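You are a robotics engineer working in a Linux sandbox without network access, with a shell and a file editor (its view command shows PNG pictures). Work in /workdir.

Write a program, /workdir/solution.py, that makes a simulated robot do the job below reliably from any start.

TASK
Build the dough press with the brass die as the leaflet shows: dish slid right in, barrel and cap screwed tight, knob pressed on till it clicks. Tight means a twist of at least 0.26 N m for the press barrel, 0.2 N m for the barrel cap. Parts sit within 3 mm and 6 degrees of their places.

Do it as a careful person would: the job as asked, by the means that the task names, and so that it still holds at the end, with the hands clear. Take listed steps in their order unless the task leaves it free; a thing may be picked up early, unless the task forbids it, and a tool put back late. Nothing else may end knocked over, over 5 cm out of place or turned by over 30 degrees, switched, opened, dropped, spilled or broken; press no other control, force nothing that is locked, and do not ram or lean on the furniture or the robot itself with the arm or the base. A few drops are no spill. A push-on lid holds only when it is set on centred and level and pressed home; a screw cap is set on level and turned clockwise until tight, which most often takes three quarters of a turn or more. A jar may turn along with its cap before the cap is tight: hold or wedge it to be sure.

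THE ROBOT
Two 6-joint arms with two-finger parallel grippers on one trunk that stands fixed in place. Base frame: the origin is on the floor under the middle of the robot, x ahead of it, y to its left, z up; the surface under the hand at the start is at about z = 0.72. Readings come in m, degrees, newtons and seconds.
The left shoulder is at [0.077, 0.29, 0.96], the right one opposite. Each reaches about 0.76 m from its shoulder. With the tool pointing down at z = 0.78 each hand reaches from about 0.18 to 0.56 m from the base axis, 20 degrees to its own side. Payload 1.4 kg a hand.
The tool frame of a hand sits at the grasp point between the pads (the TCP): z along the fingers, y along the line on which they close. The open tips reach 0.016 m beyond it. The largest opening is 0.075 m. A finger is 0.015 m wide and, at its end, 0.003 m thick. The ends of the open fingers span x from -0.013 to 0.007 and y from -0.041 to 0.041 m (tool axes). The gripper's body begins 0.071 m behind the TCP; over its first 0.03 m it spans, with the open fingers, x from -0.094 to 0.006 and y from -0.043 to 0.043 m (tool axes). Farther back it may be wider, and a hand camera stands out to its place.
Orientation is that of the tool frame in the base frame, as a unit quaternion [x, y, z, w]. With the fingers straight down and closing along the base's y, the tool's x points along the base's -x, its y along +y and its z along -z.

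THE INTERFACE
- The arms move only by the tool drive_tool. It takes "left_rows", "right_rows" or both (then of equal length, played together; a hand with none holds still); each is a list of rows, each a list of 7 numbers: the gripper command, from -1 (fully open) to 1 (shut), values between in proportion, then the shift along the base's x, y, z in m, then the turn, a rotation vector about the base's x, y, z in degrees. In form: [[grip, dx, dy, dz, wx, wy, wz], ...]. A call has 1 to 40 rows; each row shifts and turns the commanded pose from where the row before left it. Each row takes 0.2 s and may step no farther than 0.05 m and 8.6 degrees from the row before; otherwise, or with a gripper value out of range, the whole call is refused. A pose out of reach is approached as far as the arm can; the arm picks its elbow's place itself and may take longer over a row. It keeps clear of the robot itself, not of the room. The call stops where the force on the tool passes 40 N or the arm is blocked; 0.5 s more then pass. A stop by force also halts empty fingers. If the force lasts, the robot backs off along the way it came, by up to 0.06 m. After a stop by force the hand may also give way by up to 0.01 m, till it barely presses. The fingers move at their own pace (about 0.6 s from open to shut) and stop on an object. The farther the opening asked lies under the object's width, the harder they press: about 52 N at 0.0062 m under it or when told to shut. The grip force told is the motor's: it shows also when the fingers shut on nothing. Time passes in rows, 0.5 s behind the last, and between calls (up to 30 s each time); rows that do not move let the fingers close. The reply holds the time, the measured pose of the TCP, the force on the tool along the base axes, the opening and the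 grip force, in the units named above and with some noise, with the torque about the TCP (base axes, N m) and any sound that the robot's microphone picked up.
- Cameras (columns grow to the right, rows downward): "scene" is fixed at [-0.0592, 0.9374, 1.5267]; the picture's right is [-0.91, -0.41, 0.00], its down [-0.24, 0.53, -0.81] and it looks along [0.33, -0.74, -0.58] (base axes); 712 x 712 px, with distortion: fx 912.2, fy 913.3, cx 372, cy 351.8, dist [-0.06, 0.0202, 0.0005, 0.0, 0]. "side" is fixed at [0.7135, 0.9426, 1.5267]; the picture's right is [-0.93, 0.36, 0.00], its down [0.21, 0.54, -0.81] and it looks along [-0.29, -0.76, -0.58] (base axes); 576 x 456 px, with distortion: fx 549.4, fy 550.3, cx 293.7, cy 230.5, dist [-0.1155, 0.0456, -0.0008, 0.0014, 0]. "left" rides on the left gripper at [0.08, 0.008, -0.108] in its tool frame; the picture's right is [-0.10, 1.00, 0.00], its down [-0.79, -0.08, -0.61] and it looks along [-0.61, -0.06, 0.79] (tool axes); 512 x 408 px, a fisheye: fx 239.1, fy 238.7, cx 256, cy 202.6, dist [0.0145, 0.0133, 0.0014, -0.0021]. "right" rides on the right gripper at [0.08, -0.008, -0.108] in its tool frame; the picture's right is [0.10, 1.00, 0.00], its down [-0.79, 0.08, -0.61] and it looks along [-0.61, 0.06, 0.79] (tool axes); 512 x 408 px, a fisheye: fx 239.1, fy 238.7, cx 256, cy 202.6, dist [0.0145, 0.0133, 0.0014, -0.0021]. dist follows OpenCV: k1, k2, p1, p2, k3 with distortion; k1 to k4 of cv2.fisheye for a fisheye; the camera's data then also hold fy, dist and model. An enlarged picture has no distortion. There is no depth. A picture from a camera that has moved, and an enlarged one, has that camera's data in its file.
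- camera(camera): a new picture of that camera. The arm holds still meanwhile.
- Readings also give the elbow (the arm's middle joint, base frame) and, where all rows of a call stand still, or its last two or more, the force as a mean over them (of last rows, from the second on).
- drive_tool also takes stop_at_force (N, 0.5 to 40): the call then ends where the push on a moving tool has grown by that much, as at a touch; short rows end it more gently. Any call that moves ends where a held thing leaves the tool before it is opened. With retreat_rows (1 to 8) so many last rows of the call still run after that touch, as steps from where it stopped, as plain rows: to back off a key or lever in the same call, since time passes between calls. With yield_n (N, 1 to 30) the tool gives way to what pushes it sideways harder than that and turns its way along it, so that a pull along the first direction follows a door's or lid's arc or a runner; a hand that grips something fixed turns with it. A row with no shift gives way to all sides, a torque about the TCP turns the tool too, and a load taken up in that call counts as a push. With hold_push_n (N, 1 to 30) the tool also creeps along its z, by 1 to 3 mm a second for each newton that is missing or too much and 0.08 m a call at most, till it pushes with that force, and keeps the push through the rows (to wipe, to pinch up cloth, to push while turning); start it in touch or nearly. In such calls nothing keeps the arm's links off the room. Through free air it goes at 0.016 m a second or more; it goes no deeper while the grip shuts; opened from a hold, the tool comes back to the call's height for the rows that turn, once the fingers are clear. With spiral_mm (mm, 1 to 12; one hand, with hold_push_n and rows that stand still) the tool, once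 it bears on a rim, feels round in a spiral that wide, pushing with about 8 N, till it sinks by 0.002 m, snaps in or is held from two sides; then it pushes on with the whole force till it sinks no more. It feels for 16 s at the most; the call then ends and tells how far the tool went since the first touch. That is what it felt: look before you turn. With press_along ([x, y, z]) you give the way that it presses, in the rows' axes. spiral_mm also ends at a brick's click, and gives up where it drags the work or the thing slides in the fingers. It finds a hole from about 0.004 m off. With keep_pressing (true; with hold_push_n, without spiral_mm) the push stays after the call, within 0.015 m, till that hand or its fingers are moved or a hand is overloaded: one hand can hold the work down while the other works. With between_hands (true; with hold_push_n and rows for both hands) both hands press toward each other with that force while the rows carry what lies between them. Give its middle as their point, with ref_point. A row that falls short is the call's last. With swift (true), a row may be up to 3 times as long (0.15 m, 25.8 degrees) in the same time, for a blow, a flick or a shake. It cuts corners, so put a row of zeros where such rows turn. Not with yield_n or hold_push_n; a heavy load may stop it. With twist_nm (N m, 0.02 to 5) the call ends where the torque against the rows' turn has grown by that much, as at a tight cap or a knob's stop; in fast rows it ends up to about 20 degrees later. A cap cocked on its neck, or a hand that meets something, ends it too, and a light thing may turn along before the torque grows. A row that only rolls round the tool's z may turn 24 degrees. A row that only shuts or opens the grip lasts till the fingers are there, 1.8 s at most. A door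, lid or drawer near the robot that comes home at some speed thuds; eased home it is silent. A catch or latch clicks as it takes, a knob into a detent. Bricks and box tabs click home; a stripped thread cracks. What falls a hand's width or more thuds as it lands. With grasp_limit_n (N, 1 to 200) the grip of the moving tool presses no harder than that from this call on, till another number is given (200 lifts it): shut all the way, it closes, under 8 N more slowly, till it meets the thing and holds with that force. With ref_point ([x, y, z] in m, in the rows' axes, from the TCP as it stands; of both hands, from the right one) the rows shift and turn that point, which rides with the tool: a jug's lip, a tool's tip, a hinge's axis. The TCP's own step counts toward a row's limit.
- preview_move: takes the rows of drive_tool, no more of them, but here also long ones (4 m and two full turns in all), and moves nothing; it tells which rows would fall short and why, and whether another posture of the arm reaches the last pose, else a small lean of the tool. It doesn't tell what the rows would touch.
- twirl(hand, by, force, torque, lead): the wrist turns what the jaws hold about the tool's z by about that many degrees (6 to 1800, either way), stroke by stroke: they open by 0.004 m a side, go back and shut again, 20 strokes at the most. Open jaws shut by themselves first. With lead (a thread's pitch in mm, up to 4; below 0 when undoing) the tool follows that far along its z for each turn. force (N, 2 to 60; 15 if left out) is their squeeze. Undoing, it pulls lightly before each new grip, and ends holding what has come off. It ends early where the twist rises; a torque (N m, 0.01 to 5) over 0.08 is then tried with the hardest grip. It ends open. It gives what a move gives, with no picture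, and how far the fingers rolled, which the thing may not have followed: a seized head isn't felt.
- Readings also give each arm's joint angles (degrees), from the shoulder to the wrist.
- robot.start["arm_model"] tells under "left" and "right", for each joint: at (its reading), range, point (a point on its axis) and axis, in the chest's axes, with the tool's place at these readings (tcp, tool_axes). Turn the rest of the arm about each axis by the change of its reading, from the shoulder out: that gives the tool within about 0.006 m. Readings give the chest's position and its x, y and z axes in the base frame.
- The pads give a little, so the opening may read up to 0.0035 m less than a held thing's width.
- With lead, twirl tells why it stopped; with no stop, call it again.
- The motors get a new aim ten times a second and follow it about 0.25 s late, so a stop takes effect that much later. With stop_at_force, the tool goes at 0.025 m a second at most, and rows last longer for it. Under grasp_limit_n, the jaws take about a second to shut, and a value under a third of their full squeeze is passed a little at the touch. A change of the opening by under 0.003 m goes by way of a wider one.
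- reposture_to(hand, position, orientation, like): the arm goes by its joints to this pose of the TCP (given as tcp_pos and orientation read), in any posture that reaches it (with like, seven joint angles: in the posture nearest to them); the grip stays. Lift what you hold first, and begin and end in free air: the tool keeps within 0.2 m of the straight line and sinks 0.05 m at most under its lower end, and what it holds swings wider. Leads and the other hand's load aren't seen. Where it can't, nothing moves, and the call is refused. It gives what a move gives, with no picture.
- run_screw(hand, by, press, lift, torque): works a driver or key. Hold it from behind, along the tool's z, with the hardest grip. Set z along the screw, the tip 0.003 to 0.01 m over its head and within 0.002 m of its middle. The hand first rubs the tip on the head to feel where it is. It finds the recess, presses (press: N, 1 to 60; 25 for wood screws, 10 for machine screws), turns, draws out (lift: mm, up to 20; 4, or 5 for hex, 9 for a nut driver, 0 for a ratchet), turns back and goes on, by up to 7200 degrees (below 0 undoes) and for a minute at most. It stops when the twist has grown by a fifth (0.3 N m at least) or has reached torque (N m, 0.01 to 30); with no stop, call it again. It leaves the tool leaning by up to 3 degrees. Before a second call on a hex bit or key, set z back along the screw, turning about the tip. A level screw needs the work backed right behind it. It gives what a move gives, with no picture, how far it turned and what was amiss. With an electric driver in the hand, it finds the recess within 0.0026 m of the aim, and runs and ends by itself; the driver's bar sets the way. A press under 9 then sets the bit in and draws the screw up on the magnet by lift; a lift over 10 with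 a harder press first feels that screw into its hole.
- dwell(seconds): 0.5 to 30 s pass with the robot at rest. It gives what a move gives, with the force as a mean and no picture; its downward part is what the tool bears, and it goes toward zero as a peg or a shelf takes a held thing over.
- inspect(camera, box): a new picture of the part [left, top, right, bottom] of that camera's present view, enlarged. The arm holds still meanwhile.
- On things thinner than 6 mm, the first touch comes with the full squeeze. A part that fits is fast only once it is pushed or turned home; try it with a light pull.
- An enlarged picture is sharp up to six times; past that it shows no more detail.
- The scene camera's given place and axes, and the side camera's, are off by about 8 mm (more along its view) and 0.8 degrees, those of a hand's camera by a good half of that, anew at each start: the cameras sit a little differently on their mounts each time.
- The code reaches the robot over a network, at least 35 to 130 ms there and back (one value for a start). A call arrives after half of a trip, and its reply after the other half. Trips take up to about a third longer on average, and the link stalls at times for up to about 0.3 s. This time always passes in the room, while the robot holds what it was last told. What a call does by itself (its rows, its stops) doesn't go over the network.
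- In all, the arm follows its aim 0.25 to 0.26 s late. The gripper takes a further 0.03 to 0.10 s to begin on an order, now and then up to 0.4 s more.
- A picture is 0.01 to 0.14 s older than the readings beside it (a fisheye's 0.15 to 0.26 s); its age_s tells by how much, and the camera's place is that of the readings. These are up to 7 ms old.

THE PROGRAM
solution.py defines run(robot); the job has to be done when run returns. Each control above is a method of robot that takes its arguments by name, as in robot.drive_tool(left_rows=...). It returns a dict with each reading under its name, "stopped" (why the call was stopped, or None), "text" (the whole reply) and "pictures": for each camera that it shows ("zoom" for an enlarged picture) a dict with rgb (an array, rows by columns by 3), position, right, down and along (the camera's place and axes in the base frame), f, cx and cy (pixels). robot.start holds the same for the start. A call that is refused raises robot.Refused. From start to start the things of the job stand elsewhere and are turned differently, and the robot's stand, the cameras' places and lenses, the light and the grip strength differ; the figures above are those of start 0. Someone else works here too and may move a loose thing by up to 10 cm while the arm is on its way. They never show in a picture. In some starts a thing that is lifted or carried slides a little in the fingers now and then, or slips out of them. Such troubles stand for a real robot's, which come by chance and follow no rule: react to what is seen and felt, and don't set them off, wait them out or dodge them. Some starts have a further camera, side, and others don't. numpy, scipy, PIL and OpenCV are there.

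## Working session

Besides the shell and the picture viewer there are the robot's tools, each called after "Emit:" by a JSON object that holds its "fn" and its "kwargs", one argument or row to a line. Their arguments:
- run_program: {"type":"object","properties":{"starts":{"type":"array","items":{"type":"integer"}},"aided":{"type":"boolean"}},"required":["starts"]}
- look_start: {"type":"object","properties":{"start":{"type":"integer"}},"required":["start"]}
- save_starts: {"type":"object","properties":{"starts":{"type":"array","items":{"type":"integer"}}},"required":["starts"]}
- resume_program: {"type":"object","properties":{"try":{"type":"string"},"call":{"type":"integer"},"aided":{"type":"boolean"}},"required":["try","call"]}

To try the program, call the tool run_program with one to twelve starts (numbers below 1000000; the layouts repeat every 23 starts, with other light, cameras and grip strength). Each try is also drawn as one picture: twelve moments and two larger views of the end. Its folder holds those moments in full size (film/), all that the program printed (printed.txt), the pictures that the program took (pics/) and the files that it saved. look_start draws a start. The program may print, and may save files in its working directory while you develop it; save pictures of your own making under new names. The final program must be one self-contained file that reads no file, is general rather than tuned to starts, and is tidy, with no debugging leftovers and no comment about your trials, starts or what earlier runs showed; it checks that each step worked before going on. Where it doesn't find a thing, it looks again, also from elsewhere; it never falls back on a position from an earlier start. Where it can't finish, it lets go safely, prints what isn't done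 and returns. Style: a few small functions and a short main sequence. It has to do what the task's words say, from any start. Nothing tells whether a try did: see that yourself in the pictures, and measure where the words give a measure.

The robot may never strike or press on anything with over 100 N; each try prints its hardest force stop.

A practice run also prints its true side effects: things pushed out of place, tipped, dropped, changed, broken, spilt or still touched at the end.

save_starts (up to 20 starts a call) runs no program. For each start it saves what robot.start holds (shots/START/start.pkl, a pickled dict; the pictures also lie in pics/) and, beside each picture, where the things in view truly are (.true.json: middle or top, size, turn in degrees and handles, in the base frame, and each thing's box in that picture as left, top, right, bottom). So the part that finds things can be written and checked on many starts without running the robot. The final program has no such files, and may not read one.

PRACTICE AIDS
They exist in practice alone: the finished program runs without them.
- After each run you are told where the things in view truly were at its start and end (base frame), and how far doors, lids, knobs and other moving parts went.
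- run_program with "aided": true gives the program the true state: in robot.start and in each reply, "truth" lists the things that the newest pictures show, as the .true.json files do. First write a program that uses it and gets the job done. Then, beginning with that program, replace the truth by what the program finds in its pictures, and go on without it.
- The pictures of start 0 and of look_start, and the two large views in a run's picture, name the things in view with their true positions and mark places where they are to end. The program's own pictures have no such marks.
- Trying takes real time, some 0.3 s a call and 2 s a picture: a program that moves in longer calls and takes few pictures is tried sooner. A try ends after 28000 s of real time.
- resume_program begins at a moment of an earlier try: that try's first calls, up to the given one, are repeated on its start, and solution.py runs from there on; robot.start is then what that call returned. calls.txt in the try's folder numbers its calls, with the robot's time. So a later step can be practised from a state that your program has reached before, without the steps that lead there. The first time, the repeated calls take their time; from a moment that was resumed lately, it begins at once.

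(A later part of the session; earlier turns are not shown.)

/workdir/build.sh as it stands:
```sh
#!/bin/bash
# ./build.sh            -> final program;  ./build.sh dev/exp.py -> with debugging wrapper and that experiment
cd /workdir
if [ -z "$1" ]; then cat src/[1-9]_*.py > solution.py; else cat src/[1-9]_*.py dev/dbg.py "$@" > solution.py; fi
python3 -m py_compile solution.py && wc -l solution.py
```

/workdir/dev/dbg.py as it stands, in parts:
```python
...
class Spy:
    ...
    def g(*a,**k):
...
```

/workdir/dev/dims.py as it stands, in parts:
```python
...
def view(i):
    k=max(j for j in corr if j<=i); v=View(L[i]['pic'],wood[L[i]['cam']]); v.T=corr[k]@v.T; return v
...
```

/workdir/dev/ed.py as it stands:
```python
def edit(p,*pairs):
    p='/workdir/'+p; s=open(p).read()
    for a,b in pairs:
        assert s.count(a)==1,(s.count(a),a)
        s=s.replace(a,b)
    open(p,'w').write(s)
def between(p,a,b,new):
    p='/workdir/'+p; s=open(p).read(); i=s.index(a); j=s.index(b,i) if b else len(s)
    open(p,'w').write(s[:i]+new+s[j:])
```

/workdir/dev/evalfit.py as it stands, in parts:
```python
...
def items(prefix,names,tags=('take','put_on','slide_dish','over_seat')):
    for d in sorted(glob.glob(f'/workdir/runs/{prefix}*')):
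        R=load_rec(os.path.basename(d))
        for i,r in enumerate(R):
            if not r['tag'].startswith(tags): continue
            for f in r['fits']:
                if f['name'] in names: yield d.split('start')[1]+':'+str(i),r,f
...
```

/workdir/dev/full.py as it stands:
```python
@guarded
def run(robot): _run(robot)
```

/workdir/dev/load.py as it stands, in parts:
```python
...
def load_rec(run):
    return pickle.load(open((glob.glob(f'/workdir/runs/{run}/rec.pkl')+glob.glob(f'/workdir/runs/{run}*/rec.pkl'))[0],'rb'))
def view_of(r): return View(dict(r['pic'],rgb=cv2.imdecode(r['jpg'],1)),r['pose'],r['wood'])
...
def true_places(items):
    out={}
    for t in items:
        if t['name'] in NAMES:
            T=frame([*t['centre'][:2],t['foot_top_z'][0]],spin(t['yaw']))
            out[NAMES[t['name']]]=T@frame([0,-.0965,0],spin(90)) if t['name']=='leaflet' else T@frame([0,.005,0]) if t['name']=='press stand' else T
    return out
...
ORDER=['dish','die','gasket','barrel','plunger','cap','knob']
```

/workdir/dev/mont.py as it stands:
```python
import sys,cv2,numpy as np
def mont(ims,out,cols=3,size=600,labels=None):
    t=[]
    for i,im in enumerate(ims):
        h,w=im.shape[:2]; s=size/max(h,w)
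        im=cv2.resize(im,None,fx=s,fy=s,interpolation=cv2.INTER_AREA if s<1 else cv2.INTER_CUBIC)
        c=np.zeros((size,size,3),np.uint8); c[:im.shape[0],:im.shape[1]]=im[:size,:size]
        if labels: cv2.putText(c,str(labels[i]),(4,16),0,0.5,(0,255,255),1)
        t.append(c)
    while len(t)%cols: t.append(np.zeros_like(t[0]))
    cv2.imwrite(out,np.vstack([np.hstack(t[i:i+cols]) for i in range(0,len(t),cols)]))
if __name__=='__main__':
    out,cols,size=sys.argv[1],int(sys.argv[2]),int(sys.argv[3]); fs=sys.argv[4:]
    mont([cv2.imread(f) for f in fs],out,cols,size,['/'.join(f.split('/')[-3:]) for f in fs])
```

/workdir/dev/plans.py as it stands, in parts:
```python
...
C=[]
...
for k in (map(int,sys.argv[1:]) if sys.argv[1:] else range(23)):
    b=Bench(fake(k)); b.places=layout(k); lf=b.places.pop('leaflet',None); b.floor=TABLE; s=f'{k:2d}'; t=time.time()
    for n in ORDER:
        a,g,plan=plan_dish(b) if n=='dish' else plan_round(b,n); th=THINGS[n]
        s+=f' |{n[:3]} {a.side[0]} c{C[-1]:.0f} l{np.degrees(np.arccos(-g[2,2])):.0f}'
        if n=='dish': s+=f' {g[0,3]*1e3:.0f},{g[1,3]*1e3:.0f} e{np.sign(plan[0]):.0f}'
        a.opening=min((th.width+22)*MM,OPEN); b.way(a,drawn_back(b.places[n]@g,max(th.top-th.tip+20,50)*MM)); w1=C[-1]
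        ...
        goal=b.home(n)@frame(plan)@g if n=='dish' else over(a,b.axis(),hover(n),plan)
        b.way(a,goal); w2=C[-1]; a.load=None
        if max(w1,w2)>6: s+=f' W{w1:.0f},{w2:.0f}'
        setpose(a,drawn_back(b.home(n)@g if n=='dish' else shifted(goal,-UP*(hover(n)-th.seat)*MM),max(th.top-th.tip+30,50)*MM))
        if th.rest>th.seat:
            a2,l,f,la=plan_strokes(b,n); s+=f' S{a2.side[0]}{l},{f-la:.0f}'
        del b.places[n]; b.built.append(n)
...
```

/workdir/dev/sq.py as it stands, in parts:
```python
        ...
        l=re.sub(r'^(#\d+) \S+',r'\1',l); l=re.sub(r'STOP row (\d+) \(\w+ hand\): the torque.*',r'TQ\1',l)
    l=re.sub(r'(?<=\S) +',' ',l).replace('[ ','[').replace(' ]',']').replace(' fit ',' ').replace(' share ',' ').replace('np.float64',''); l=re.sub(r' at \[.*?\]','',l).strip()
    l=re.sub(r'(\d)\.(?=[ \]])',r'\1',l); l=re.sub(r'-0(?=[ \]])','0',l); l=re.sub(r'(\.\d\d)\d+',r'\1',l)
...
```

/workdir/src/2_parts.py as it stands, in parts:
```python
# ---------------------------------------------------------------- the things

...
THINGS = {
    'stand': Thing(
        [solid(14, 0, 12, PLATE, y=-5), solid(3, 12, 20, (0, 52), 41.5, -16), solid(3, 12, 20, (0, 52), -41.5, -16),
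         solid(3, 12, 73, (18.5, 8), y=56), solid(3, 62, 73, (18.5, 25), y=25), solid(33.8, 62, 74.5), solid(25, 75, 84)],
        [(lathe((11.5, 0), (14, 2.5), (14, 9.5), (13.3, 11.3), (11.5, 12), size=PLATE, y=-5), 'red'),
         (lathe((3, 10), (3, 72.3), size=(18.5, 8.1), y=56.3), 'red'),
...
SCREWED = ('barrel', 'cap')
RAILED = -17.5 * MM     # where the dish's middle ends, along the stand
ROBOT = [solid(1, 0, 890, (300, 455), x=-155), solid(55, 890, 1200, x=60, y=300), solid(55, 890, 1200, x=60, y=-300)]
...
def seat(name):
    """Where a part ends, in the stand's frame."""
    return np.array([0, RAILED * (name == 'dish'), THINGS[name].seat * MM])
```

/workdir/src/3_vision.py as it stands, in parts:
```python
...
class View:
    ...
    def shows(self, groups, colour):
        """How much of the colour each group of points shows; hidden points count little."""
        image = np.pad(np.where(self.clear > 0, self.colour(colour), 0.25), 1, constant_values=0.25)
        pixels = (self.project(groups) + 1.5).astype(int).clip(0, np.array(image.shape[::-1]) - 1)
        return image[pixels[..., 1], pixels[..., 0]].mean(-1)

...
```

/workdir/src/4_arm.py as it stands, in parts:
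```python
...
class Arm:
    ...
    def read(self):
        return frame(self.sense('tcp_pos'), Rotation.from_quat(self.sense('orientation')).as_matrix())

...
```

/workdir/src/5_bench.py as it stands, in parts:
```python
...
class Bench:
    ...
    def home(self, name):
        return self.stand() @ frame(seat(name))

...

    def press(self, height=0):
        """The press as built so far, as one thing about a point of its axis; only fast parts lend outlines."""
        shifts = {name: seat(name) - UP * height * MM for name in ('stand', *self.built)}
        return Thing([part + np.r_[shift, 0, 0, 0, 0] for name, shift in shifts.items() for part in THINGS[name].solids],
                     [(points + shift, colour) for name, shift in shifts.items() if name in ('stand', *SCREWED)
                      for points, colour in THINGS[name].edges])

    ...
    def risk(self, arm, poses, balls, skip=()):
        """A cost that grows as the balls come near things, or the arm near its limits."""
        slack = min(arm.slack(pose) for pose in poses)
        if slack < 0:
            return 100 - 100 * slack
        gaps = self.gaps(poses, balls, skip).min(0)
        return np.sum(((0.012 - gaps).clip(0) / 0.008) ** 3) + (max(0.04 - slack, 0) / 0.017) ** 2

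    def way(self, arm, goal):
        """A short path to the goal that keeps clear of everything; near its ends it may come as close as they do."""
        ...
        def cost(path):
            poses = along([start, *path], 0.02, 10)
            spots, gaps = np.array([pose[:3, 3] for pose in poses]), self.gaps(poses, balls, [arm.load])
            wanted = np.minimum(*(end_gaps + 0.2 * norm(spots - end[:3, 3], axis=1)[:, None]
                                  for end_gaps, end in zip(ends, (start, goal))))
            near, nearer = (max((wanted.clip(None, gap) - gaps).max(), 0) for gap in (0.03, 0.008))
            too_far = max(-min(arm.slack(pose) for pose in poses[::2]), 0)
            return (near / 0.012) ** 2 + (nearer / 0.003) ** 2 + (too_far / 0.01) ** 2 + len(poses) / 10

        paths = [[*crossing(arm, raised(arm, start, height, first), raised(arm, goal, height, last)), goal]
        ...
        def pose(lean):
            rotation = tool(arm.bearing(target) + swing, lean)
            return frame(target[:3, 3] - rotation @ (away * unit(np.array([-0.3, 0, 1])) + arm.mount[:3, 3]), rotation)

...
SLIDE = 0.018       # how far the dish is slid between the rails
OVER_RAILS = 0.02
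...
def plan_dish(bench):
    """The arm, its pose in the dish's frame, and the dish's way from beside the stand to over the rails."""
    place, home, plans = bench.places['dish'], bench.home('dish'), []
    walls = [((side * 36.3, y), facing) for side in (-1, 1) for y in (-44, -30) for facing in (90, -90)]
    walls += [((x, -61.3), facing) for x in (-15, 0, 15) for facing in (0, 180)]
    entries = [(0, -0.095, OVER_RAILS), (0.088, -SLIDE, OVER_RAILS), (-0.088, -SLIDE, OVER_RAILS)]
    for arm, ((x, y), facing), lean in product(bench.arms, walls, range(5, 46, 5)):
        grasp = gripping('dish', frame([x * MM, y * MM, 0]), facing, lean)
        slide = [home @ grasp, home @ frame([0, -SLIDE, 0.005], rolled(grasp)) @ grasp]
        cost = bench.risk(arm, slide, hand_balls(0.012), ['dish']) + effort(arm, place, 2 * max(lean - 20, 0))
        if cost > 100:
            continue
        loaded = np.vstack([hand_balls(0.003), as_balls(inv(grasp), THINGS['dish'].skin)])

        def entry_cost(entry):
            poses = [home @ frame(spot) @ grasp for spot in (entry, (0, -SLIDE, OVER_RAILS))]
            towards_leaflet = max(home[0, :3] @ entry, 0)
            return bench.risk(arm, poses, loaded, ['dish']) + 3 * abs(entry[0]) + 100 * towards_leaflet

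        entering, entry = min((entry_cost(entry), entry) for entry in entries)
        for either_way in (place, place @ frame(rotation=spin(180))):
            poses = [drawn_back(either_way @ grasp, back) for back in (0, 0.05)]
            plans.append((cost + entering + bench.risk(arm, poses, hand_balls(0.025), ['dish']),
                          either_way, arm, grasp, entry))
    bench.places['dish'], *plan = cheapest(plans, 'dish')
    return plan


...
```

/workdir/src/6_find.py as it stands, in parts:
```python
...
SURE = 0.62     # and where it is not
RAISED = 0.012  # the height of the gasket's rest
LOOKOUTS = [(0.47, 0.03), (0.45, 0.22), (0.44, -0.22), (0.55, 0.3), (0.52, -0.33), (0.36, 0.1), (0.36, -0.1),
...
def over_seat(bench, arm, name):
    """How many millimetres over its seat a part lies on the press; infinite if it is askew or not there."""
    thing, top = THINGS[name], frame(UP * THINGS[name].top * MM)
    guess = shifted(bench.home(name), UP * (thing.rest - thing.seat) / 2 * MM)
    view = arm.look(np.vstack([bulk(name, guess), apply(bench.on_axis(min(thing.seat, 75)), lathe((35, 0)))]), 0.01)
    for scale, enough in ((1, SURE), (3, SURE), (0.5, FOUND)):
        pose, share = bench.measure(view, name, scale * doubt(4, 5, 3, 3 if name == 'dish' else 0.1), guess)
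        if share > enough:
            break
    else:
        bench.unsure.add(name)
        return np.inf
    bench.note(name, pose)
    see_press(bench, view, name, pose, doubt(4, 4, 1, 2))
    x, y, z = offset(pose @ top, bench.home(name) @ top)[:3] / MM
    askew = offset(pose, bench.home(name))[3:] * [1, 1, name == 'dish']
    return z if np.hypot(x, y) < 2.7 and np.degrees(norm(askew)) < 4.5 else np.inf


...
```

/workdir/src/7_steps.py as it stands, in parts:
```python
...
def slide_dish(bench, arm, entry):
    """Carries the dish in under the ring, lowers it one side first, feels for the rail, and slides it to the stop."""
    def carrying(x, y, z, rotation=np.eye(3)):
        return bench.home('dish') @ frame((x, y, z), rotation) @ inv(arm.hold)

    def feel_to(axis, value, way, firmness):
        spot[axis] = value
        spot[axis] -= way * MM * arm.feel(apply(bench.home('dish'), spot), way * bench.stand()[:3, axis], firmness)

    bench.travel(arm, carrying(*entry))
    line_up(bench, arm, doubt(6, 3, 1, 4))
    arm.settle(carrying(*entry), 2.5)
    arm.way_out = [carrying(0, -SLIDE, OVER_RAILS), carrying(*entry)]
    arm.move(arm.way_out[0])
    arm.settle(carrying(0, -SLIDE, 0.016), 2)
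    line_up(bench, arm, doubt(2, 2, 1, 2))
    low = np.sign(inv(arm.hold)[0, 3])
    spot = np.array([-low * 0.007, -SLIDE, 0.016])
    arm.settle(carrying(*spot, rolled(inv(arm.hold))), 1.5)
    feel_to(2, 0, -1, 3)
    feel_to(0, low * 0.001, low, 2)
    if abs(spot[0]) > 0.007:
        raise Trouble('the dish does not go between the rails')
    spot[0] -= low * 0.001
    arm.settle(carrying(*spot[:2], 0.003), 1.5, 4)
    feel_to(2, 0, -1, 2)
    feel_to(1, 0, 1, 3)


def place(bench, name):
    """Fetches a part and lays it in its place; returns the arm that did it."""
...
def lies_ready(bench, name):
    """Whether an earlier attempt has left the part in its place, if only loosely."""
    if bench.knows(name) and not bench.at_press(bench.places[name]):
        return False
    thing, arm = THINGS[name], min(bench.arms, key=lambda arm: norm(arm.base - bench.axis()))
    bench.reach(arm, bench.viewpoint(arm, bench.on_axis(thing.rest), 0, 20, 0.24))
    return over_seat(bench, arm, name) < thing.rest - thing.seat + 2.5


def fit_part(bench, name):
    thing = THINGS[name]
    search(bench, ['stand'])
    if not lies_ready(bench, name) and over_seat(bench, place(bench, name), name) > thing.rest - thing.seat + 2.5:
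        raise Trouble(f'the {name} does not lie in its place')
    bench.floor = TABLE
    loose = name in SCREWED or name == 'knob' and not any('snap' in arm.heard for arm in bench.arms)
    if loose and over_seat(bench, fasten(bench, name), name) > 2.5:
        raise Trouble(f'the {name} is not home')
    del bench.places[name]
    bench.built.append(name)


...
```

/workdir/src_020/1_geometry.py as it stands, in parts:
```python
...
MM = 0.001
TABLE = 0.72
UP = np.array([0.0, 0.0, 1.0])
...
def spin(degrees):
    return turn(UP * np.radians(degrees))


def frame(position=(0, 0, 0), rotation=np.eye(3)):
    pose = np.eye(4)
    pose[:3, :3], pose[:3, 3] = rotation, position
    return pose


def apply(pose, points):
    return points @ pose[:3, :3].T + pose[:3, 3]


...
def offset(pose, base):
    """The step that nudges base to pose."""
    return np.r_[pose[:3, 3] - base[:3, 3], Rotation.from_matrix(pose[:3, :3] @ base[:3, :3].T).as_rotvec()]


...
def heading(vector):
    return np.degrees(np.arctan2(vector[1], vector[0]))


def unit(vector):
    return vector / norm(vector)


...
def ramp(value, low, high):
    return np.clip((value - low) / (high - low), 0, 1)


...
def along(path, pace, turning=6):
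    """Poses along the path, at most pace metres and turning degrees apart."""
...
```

View /workdir/runs/021_start10/film.png

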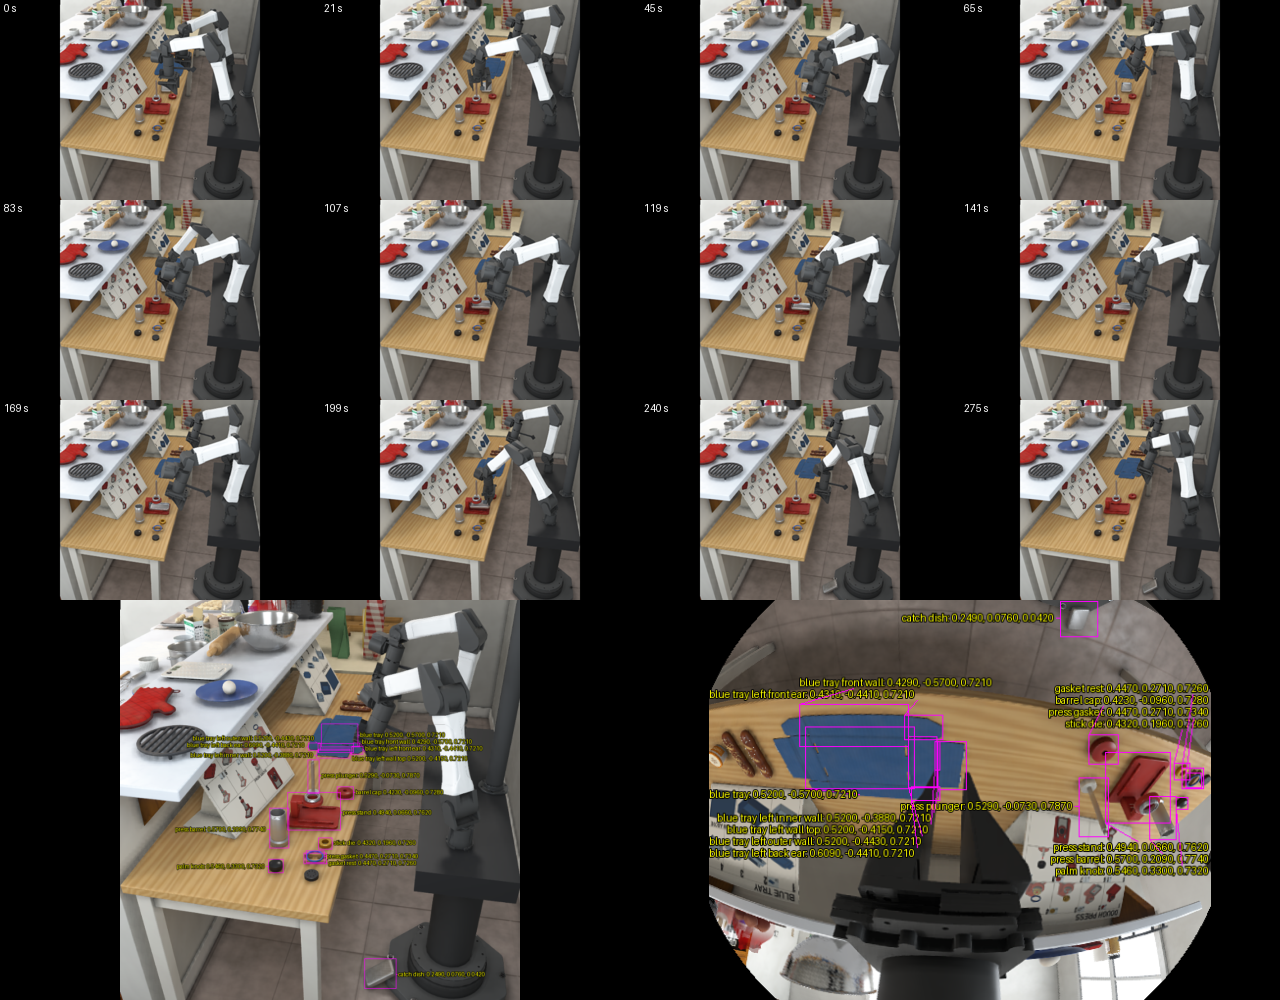

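```bash
cd /workdir && cat > dev/seat.py <<'E'
exec(open('/workdir/dev/load.py').read())
rows=[]
for d in sorted(glob.glob('/workdir/runs/02[0-9]_start*')):
    if not os.path.exists(d+'/rec.pkl'): continue
    for r in pickle.load(open(d+'/rec.pkl','rb')):
        if not r['tag'].startswith('over_seat') or len(r['fits'])<2 or r['fits'][-1]['name']!='press': continue
        name=r['tag'].split()[1]; th=THINGS[name]; pose=r['fits'][-2]['out'][0]; o=r['fits'][-1]['out'][0]; tr=r['truth']
        if name not in tr or 'stand' not in tr: continue
        st=frame(o[:3,3],spin(heading(o[:3,0])))@frame(-UP*min(th.rest,180)*MM); home=st@frame(seat(name)); top=frame(UP*th.top*MM)
        miss=offset(pose@top,home@top); sight=unit((pose@top)[:3,3]-r['pose'][:3,3])
        T=true_places([dict(v,name=v['name']) for v in tr.values()]); tm=(T[name][:3,3]-(T['stand']@frame(seat(name)))[:3,3])*1e3
        rows.append((os.path.basename(d),name,miss[:3]*1e3,np.degrees(miss[3:]),sight,tm,tr[name]['tilt'],st[:3,:3]))
pickle.dump(rows,open('/workdir/seat.pkl','wb'))
E
python3 dev/seat.py; cat > /tmp/s.py <<'E'
exec(open('/workdir/dev/load.py').read())
rows=pickle.load(open('/workdir/seat.pkl','rb'))
for n in ORDER:
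    R=[r for r in rows if r[1]==n and r[6]<1.5 and norm(r[5][:2])<2.5]
    E=np.array([r[2]-UP*(round(r[5][2]/6)*(6.5 if n=='cap' else 6)*(n in SCREWED)) for r in R]); S=np.array([r[4] for r in R]); al=(E*S).sum(1); ac=E-S*al[:,None]
    side=np.array([unit(np.cross(s,UP)) for s in S]); sd=(ac*side).sum(1); up=(ac*np.cross(side,S)).sum(1); A=np.array([norm(r[3][:2]) for r in R])
    print(f'{n:8s} n={len(R)} along {al.mean():.1f}±{al.std():.1f} max {abs(al).max():.1f} | side {sd.mean():.1f}±{sd.std():.1f} max {abs(sd).max():.1f} | up {up.mean():.1f}±{up.std():.1f} max {abs(up).max():.1f} | elev {np.degrees(np.arcsin(-S[:,2])).mean():.0f} | tilt mean {A.mean():.1f} max {A.max():.1f} | z {E[:,2].mean():.1f}±{E[:,2].std():.1f} lat max {norm(E[:,:2],axis=1).max():.1f}')
for r in rows:
    if r[6]>=1.5 or norm(r[5][:2])>=2.5: print(r[0],r[1],'seen',r[2].round(1),r[3].round(1),'true',r[5].round(),r[6])
print([ (r[0][4:],(r[7].T@r[2]).round(1).tolist()) for r in rows if r[1]=='dish' and r[6]<1.5])
E
python3 /tmp/s.py
```

```text
dish     n=19 along -0.2±1.8 max 3.6 | side -0.3±1.0 max 1.9 | up 0.5±0.6 max 1.9 | elev 45 | tilt mean 1.0 max 3.7 | z 0.6±1.2 lat max 3.0
die      n=16 along -1.1±1.3 max 5.0 | side 0.3±0.2 max 0.6 | up 0.2±0.1 max 0.4 | elev 47 | tilt mean 0.3 max 1.1 | z 0.9±1.0 lat max 2.8
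gasket   n=14 along 0.7±0.6 max 1.7 | side 0.1±0.4 max 0.8 | up 0.4±0.4 max 0.9 | elev 41 | tilt mean 0.3 max 0.9 | z -0.1±0.2 lat max 1.7
barrel   n=33 along -0.6±0.7 max 1.9 | side 0.0±0.2 max 0.6 | up 0.4±0.4 max 1.1 | elev 35 | tilt mean 0.3 max 0.8 | z 0.6±0.6 lat max 1.7
plunger  n=7 along 0.1±0.9 max 1.7 | side 0.5±0.4 max 0.9 | up 0.0±0.6 max 1.3 | elev 20 | tilt mean 0.4 max 1.0 | z -0.0±0.4 lat max 2.2
cap      n=21 along 0.1±0.5 max 1.2 | side 0.0±0.1 max 0.2 | up 0.1±0.3 max 0.9 | elev 34 | tilt mean 0.8 max 1.3 | z -0.0±0.5 lat max 0.9
knob     n=7 along -0.9±0.4 max 1.8 | side -0.2±0.4 max 0.5 | up 0.2±0.2 max 0.5 | elev 28 | tilt mean 0.5 max 0.7 | z 0.6±0.1 lat max 1.6
020_start6 die seen [ 1.2 -1.4  1.8] [-6.3 -5.7  0.4] true [ 2. -2. -3.] 8
020_start6 die seen [ 1.2 -1.4  1.9] [-6.3 -5.9  0.5] true [ 2. -2. -3.] 8
021_start15 die seen [-2.4  0.9  3.4] [-0.3 -1.3 -1. ] true [ 0. -1.  0.] 2
021_start15 die seen [ 0.1 -0.3  1.4] [-1.5 -1.8 -0.1] true [ 0. -1.  0.] 2
021_start16 dish seen [ 1.   4.6 10.1] [ 2.6 -1.  -0.5] true [-1. 11.  0.] 6
021_start16 dish seen [ 3.7 10.1  3.2] [ 3.9  2.  -0. ] true [-1. 11.  0.] 6
021_start16 dish seen [-0.9 -9.8  4.3] [-3.7  1.8 -1.1] true [ -3. -11.   0.] 6
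021_start16 dish seen [-3.  -9.1  7.4] [-6.6 -1.1  0.8] true [ -3. -11.   0.] 6
[('start1', [3.0, -0.3, 0.9]), ('start1', [0.5, -2.0, -0.4]), ('start11', [-1.4, 1.1, -1.0]), ('start13', [0.6, -2.3, 2.0]), ('start17', [-1.0, -1.1, -0.5]), ('start19', [-1.7, 1.5, -1.7]), ('start22', [-0.5, -0.8, 1.7]), ('start4', [-0.6, -0.3, 0.1]), ('start6', [0.3, -1.3, 0.3]), ('start0', [-0.9, -0.5, -0.0]), ('start10', [1.4, -2.5, 2.2]), ('start10', [-1.2, -2.0, 2.8]), ('start15', [0.3, -0.2, 0.4]), ('start16', [-0.7, -0.4, 0.1]), ('start18', [-0.6, -0.9, 0.5]), ('start21', [-0.1, 0.0, 1.4]), ('start5', [-0.3, -0.1, 1.5]), ('start8', [-3.0, -0.5, -0.2]), ('start8', [-0.8, -1.9, 1.9])]
```

```bash
cd /workdir && cat > /tmp/v.py <<'E'
exec(open('/workdir/dev/load.py').read())
ims=[];lab=[]
for run,n in (('021_start16','barrel'),('021_start5','barrel'),('021_start0','gasket')):
    R=load_rec(run); ids=[i for i,r in enumerate(R) if r['tag'].startswith("survey ['%s']"%n) and 'model' in r['pic']]
    for i in (ids[0],ids[2]):
        ims.append(cv2.imdecode(R[i]['jpg'],1)[...,::-1].copy()); lab.append(f'{run} {i}'); print(run,i,R[i]['truth'][n]['centre'],R[i]['truth'][n]['tilt'])
mont(ims,'/workdir/v.png',3,480,lab)
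E
python3 /tmp/v.py
```

```text
021_start16 169 [0.612, -0.083, 0.774] 180
021_start16 177 [0.612, -0.083, 0.774] 180
021_start5 66 [0.135, 0.162, 0.069] 90
021_start5 74 [0.135, 0.162, 0.069] 90
021_start0 73 [0.386, 0.05, 0.745] 17
021_start0 81 [0.386, 0.05, 0.745] 17
```

View /workdir/v.png

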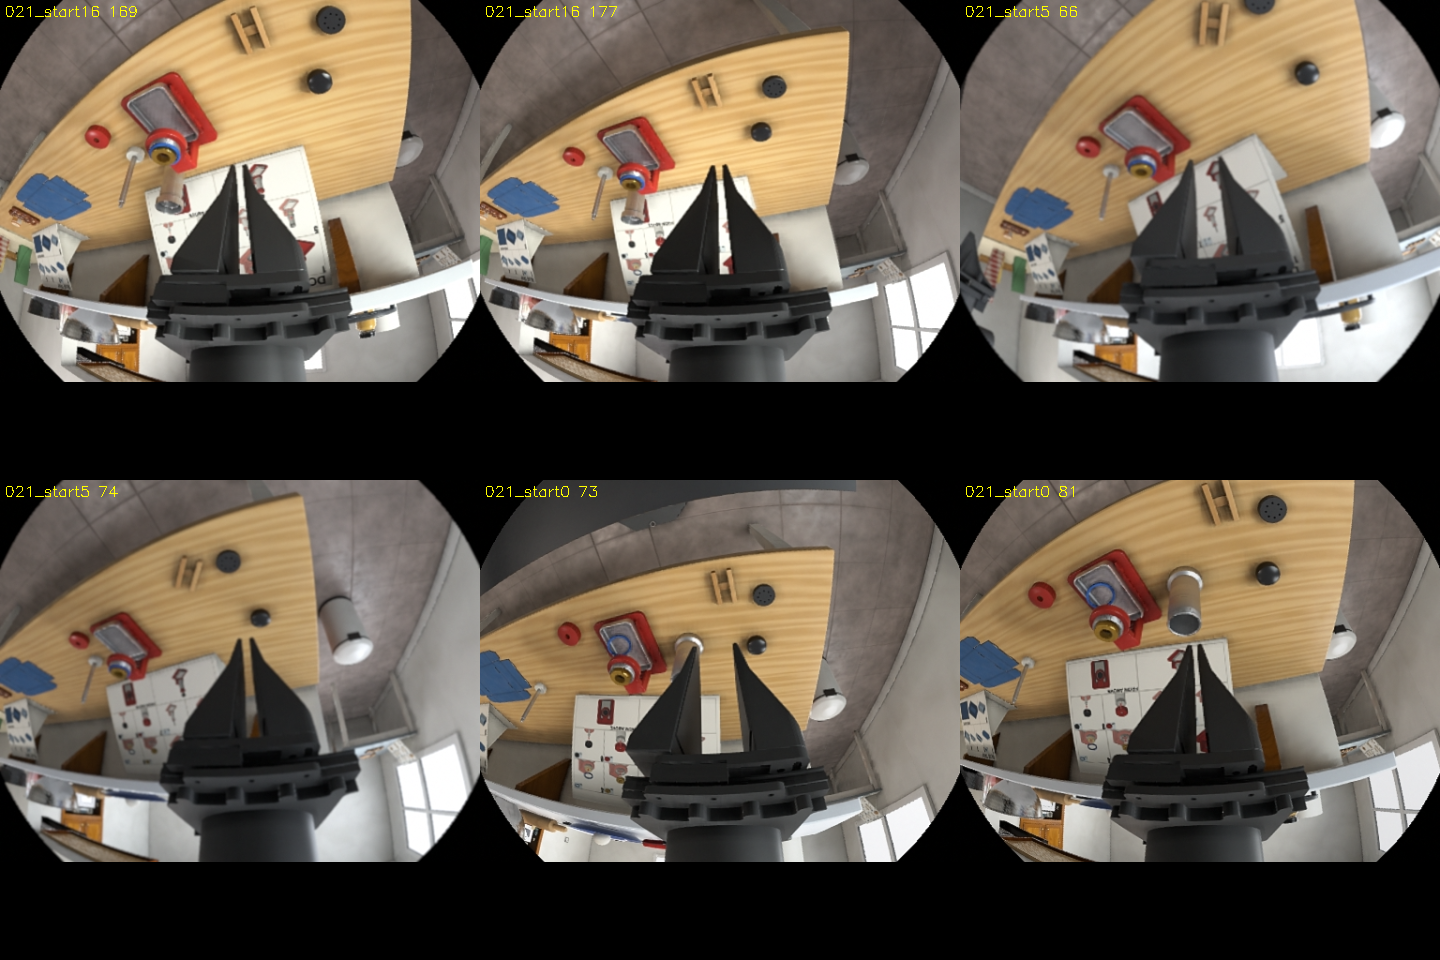

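```bash
cd /workdir && python3 - <<'E'
exec(open('/workdir/dev/ed.py').read())
between('src/6_find.py',"    x, y, z = offset(pose @ top","# ------",
'''    miss, sight = offset(pose @ top, bench.home(name) @ top)[:3] / MM, unit((pose @ top - view.pose)[:3, 3])
    # A picture tells little about the distance along its line of sight, so that takes up what it can.
    x, y, z = miss - sight * np.clip(miss[:2] @ sight[:2] / (sight[:2] @ sight[:2] + 0.05), -4, 4)
    askew = offset(pose, bench.home(name))[3:] * [1, 1, name == 'dish']
    return z if np.hypot(x, y) < NEAR and z > -NEAR and np.degrees(norm(askew)) < 4.5 else np.inf


''')
edit('src/6_find.py',("RAISED = 0.012 ","NEAR = 2.9      # millimetres within which a part counts as in its place\nRAISED = 0.012 "))
edit('src/2_parts.py',("RAILED = -17.5 * MM","RAILED = -18.3 * MM"))
edit('src/7_steps.py',
("feel_to(0, low * 0.001, low, 2)","feel_to(0, low * 0.001, low, 4)"),("abs(spot[0]) > 0.007","abs(spot[0]) > 0.005"),
("feel_to(1, 0, 1, 3)","feel_to(1, 0, 1, 4)"),
("< thing.rest - thing.seat + 2.5\n","< thing.rest - thing.seat + NEAR\n"),("> thing.rest - thing.seat + 2.5:","> thing.rest - thing.seat + NEAR:"),
("name), name) > 2.5:","name), name) > NEAR:"))
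edit('src/5_bench.py',
("    def press(self, height=0):","""    def overhang(self, pose):
        \"\"\"How far a pose lies in front of all that stood on the table, where a part that slips would hit the floor.\"\"\"
        return max(min(spot[0] for spot in self.origins.values()) - pose[0, 3], 0)

    def press(self, height=0):"""),
("""            return (near / 0.012) ** 2 + (nearer / 0.003) ** 2 + (too_far / 0.01) ** 2 + len(poses) / 10
""","""            exposed = sum(self.overhang(pose @ arm.hold) for pose in poses) if arm.load else 0
            return (near / 0.012) ** 2 + (nearer / 0.003) ** 2 + (too_far / 0.01) ** 2 + exposed / 0.1 + len(poses) / 10
"""),
("    entries = [(0, -0.095, OVER_RAILS), (0.088, -SLIDE, OVER_RAILS), (-0.088, -SLIDE, OVER_RAILS)]\n",
 "    entries = [(x * side, y, OVER_RAILS) for x, y in ((0, -0.095), (0.078, -0.065), (0.088, -SLIDE)) for side in (-1, 1)]\n"),
("""            return bench.risk(arm, poses, loaded, ['dish']) + 3 * abs(entry[0]) + 100 * towards_leaflet
""","""            return bench.risk(arm, poses, loaded, ['dish']) + 60 * bench.overhang(home @ frame(entry)) + 100 * towards_leaflet
"""))
edit('dev/plans.py',("b.floor=TABLE;","b.floor=TABLE; b.origins={n:p[:3,3] for n,p in b.places.items()};"),
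("e{np.sign(plan[0]):.0f}","e{plan[0]*1e3:.0f},{plan[1]*1e3:.0f}"),
("b.way(a,goal); w2=C[-1]; a.load=None","pth=along([a.pose(),*b.way(a,goal)],.02); w2=C[-1]; oh=max(b.overhang(p@a.hold) for p in pth); s+=f' O{oh*1e3:.0f}'*bool(oh>.005); s+=f' H{(max(p[2,3] for p in pth)-goal[2,3])*1e3:.0f}'; a.load=None"),
("s+=f' |{n[:3]} {a.side[0]} c{C[-1]:.0f} l{np.degrees(np.arccos(-g[2,2])):.0f}'","s+=f' |{n[:3]}'+(f' c{C[-1]:.0f} l{np.degrees(np.arccos(-g[2,2])):.0f}' if n=='dish' else '')"),
("        if th.rest>th.seat:\n","        if 0:\n"))
E
(python3 dev/plans.py 0 1 2 3 4 5 6 7 8 9 10 11 > /tmp/p1 2>&1 &) ; python3 dev/plans.py 12 13 14 15 16 17 18 19 20 21 22 > /tmp/p2 2>&1; sleep 20; cat /tmp/p1 /tmp/p2
```

```text
 0 |dis c1 l20 -12,-61 e-78,-65 O13 H120 |die H12 |gas H0 |bar H26 |plu H0 |cap H22 |kno H0 14s
 1 |dis c10 l45 -25,-61 e-88,-18 H42 |die H12 |gas H10 |bar H26 |plu H0 |cap H23 |kno H0 12s
 2 |dis c1 l20 -12,-61 e88,-18 O9 H40 |die H12 |gas H10 |bar H26 |plu H0 |cap H22 |kno H0 14s
 3 |dis c1 l20 -18,-61 e-78,-65 H40 |die H12 |gas H10 |bar H26 |plu H0 |cap H23 |kno H0 13s
 4 |dis c3 l20 36,-47 e-78,-65 H80 |die H12 |gas H11 |bar H28 |plu H0 |cap H24 |kno H0 13s
 5 |dis c1 l20 18,-61 e-78,-65 H120 |die H12 |gas H10 |bar H26 |plu H0 |cap H22 |kno H0 13s
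 6 |dis c2 l20 -18,-61 e-78,-65 H40 |die H12 |gas H10 |bar O12 H0 |plu O10 H0 |cap H22 |kno O12 H0 14s
 7 |dis c1 l20 -12,-61 e78,-65 H160 |die H12 |gas H50 |bar H26 |plu H0 |cap H23 |kno H0 13s
 8 |dis c1 l20 3,-61 e88,-18 O24 H40 |die H12 |gas H10 |bar H26 |plu H0 |cap H0 |kno H0 13s
 9 |dis c1 l20 -12,-61 e0,-95 O9 H40 |die H12 |gas H10 |bar H26 |plu H0 |cap H22 |kno H0 15s
10 |dis c1 l20 3,-61 e88,-18 O8 H40 |die H12 |gas H10 |bar H26 |plu H0 |cap O8 H23 |kno H0 13s
11 |dis c2 l30 21,-61 e-78,-65 H160 |die H12 |gas H10 |bar H28 |plu H0 |cap H24 |kno H0 12s
12 |dis c1 l20 -12,-61 e-88,-18 H160 |die H0 |gas H10 |bar H0 |plu H0 |cap H22 |kno H0 13s
13 |dis c3 l25 36,-49 e78,-65 H40 |die H12 |gas H10 |bar H26 |plu H0 |cap H22 |kno H0 12s
14 |dis c1 l20 -12,-61 e-78,-65 O21 H40 |die H12 |gas H10 |bar H27 |plu H0 |cap H23 |kno H0 13s
15 |dis c1 l20 3,-61 e-78,-65 H160 |die H12 |gas H10 |bar H26 |plu H0 |cap H23 |kno H0 13s
16 |dis c1 l20 -12,-61 e-78,-65 H160 |die H12 |gas H10 |bar H26 |plu H0 |cap H23 |kno H0 13s
17 |dis c6 l20 -36,-41 e-88,-18 H120 |die H12 |gas H50 |bar H26 |plu H0 |cap H22 |kno H0 13s
18 |dis c0 l20 -12,-61 e-88,-18 H160 |die H12 |gas H10 |bar H0 |plu H0 |cap H22 |kno H0 13s
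19 |dis c2 l20 -12,-61 e-88,-18 H160 |die H12 |gas H10 |bar H0 |plu H0 |cap H23 |kno H0 14s
20 |dis c1 l20 -12,-61 e-88,-18 H160 |die H12 |gas H10 |bar H0 |plu H0 |cap H22 |kno H0 14s
21 |dis c1 l20 -12,-61 e-78,-65 H80 |die H12 |gas H10 |bar H26 |plu H0 |cap H23 |kno H0 15s
22 |dis c1 l15 -13,-61 e-88,-18 H160 |die H12 |gas H10 |bar H26 |plu H0 |cap H23 |kno H0 14s
```

```bash
cd /workdir && cat > /tmp/e.py <<'E'
exec(open('/workdir/dev/load.py').read())
for d in sorted(glob.glob('/workdir/runs/02[01]_start*')):
    R=pickle.load(open(d+'/rec.pkl','rb')); out=[]
    for r in R[:40]:
        if r['tag'].startswith("survey") and 'model' in r['pic']:
            v=view_of(r); xs=np.arange(.15,.5,.004); y=r['pose'][1,3]
            s=v.shows(np.array([[(x,y+dy,TABLE) for dy in np.linspace(-.1,.1,21)] for x in xs]),'wood')
            out.append(round(xs[(s>.4).argmax()],3))
    t=R[30]['truth']; print(d[-11:],out,'noodle',t['noodle die']['centre'][0],'stand',t['stand']['centre'][0],'min',min(t[n]['centre'][0] for n in ORDER if n in t))
E
python3 /tmp/e.py | sed 's/np.float64//g'
```

```text
/020_start1 [(0.346), (0.362), (0.358), (0.35)] noodle 0.44 stand 0.489 min 0.42
020_start11 [(0.402), (0.418), (0.41)] noodle 0.49 stand 0.511 min 0.436
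020_start13 [(0.318), (0.314), (0.314)] noodle 0.39 stand 0.477 min 0.374
020_start17 [(0.286), (0.294), (0.258), (0.238)] noodle 0.29 stand 0.376 min 0.281
020_start19 [(0.358), (0.362), (0.354), (0.35)] noodle 0.44 stand 0.478 min 0.422
020_start22 [(0.326), (0.306), (0.298), (0.298)] noodle 0.39 stand 0.472 min 0.35
/020_start4 [(0.41), (0.398), (0.39), (0.406), (0.394)] noodle 0.49 stand 0.56 min 0.465
/020_start6 [(0.302), (0.318), (0.318), (0.306)] noodle 0.39 stand 0.43 min 0.385
/021_start0 [(0.29), (0.294), (0.258), (0.258), (0.258)] noodle 0.34 stand 0.41 min 0.314
021_start10 [(0.374), (0.35), (0.35)] noodle 0.44 stand 0.494 min 0.423
021_start15 [(0.37), (0.358), (0.358)] noodle 0.44 stand 0.519 min 0.424
021_start16 [(0.366), (0.35), (0.35)] noodle 0.44 stand 0.495 min 0.417
021_start18 [(0.386), (0.382), (0.262)] noodle 0.29 stand 0.344 min 0.283
021_start21 [(0.33), (0.302), (0.294), (0.302)] noodle 0.39 stand 0.472 min 0.4
/021_start5 [(0.322), (0.318), (0.31), (0.318), (0.322)] noodle 0.39 stand 0.489 min 0.385
/021_start8 [(0.346), (0.374), (0.362)] noodle 0.44 stand 0.486 min 0.427
```

```bash
cd /workdir && python3 - <<'E'
exec(open('/workdir/dev/ed.py').read())
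between('src/5_bench.py',"    def overhang(self","    def press(self",
'''    def exposure(self, pose):
        """Grows with the harm that a fall from the pose would do: with its height, and towards the table's edge."""
        front = min(spot[0] for spot in self.origins.values())
        return (pose[2, 3] - TABLE) / 0.25 + ramp(front - pose[0, 3], 0.01, 0.06)

''')
edit('src/5_bench.py',
("exposed = sum(self.overhang(pose @ arm.hold) for pose in poses) if arm.load else 0","exposed = np.mean([self.exposure(pose @ arm.hold) for pose in poses]) if arm.load else 0"),
("exposed / 0.1 +","5 * exposed +"),
("""            return bench.risk(arm, poses, loaded, ['dish']) + 60 * bench.overhang(home @ frame(entry)) + 100 * towards_leaflet
""","""            detour = 10 * norm(apply(home, entry) - place[:3, 3]) + 3 * bench.exposure(home @ frame(entry))
            return bench.risk(arm, poses, loaded, ['dish']) + detour + 100 * towards_leaflet
"""),
("apply(home, entry)","apply(home, np.array(entry))"))
edit('dev/plans.py',("oh=max(b.overhang(p@a.hold) for p in pth); s+=f' O{oh*1e3:.0f}'*bool(oh>.005)","oh=min((p@a.hold)[0,3] for p in pth)-b.origins['noodle die'][0]+.09; s+=f' E{oh*1e3:.0f}'*bool(oh<.08)"))
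E
(python3 dev/plans.py 0 1 2 3 4 5 6 7 8 9 10 11 > /tmp/p1 2>&1 &) ; python3 dev/plans.py 12 13 14 15 16 17 18 19 20 21 22 > /tmp/p2 2>&1; sleep 20; cat /tmp/p1 /tmp/p2 | sed 's/ H[0-2]\?[0-9]\b//g'
```

```text
 0 |dis c3 l20 -12,-61 e88,-18 H40 |die |gas E64 |bar |plu |cap W2,6 |kno 13s
 1 |dis c13 l45 -25,-61 e-88,-18 H42 W1,6 |die E75 |gas E75 |bar E75 |plu E70 W1,6 |cap E79 W1,7 |kno E75 W3,7 10s
 2 |dis c3 l20 -12,-61 e88,-18 E71 H40 |die |gas |bar |plu |cap E80 W2,7 |kno 13s
 3 |dis c4 l20 -18,-61 e-78,-65 H40 |die E75 |gas E77 |bar |plu |cap W1,7 |kno 13s
 4 |dis c5 l20 36,-47 e88,-18 H40 |die E75 |gas |bar |plu E65 |cap E69 W2,6 |kno W2,6 13s
 5 |dis c3 l20 18,-61 e88,-18 H40 |die |gas |bar |plu |cap W1,6 |kno W2,6 14s
 6 |dis c4 l20 -18,-61 e-78,-65 H40 |die |gas |bar E73 W2,7 |plu E75 |cap W2,7 |kno E73 W3,8 13s
 7 |dis c4 l20 -12,-61 e88,-18 E69 H40 |die |gas E51 |bar |plu |cap E74 W2,7 |kno 14s
 8 |dis c4 l20 3,-61 e88,-18 E53 H40 |die E78 |gas E78 |bar E78 |plu |cap E60 W2,7 |kno E78 W2,6 13s
 9 |dis c3 l20 -12,-61 e88,-18 E54 |die E41 |gas E71 |bar |plu |cap W2,6 |kno 14s
10 |dis c3 l20 3,-61 e88,-18 E65 H40 |die |gas |bar |plu |cap E65 W2,7 |kno 13s
11 |dis c5 l25 20,-61 e88,-18 H40 |die |gas E77 |bar |plu E36 |cap W2,7 |kno 13s
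12 |dis c3 l20 -12,-61 e88,-18 E78 |die |gas |bar |plu |cap W2,6 |kno W2,6 13s
13 |dis c6 l25 36,-49 e88,-18 H40 |die E74 |gas |bar |plu W1,6 |cap E67 W2,7 |kno W2,6 12s
14 |dis c4 l20 -12,-61 e78,-65 E47 H40 |die |gas |bar |plu |cap E60 W2,7 |kno W2,6 13s
15 |dis c3 l20 3,-61 e88,-18 H40 |die |gas |bar |plu |cap E74 W2,7 |kno 13s
16 |dis c3 l20 3,-61 e88,-18 E49 H40 |die |gas E67 |bar |plu |cap W2,7 |kno 13s
17 |dis c9 l20 -36,-41 e-88,-18 H120 W2,7 |die |gas |bar |plu |cap W2,7 |kno 14s
18 |dis c3 l20 -12,-61 e78,-65 E76 H40 |die |gas |bar W1,6 |plu W1,6 |cap W1,7 |kno W2,6 13s
19 |dis c5 l20 -12,-61 e88,-18 E40 H40 |die E77 |gas E72 |bar E77 |plu E75 |cap W2,6 |kno E77 W2,6 14s
20 |dis c3 l20 -12,-61 e78,-65 E59 H40 |die |gas |bar |plu |cap W2,7 |kno 14s
21 |dis c3 l20 -12,-61 e88,-18 H40 |die |gas |bar |plu |cap W2,6 |kno 13s
22 |dis c4 l15 -13,-61 e78,-65 H160 W2,7 |die E53 |gas |bar |plu |cap E50 W2,7 |kno W2,6 14s
```

```bash
cd /workdir && ./build.sh dev/full.py
```

```text
1520 solution.py
```

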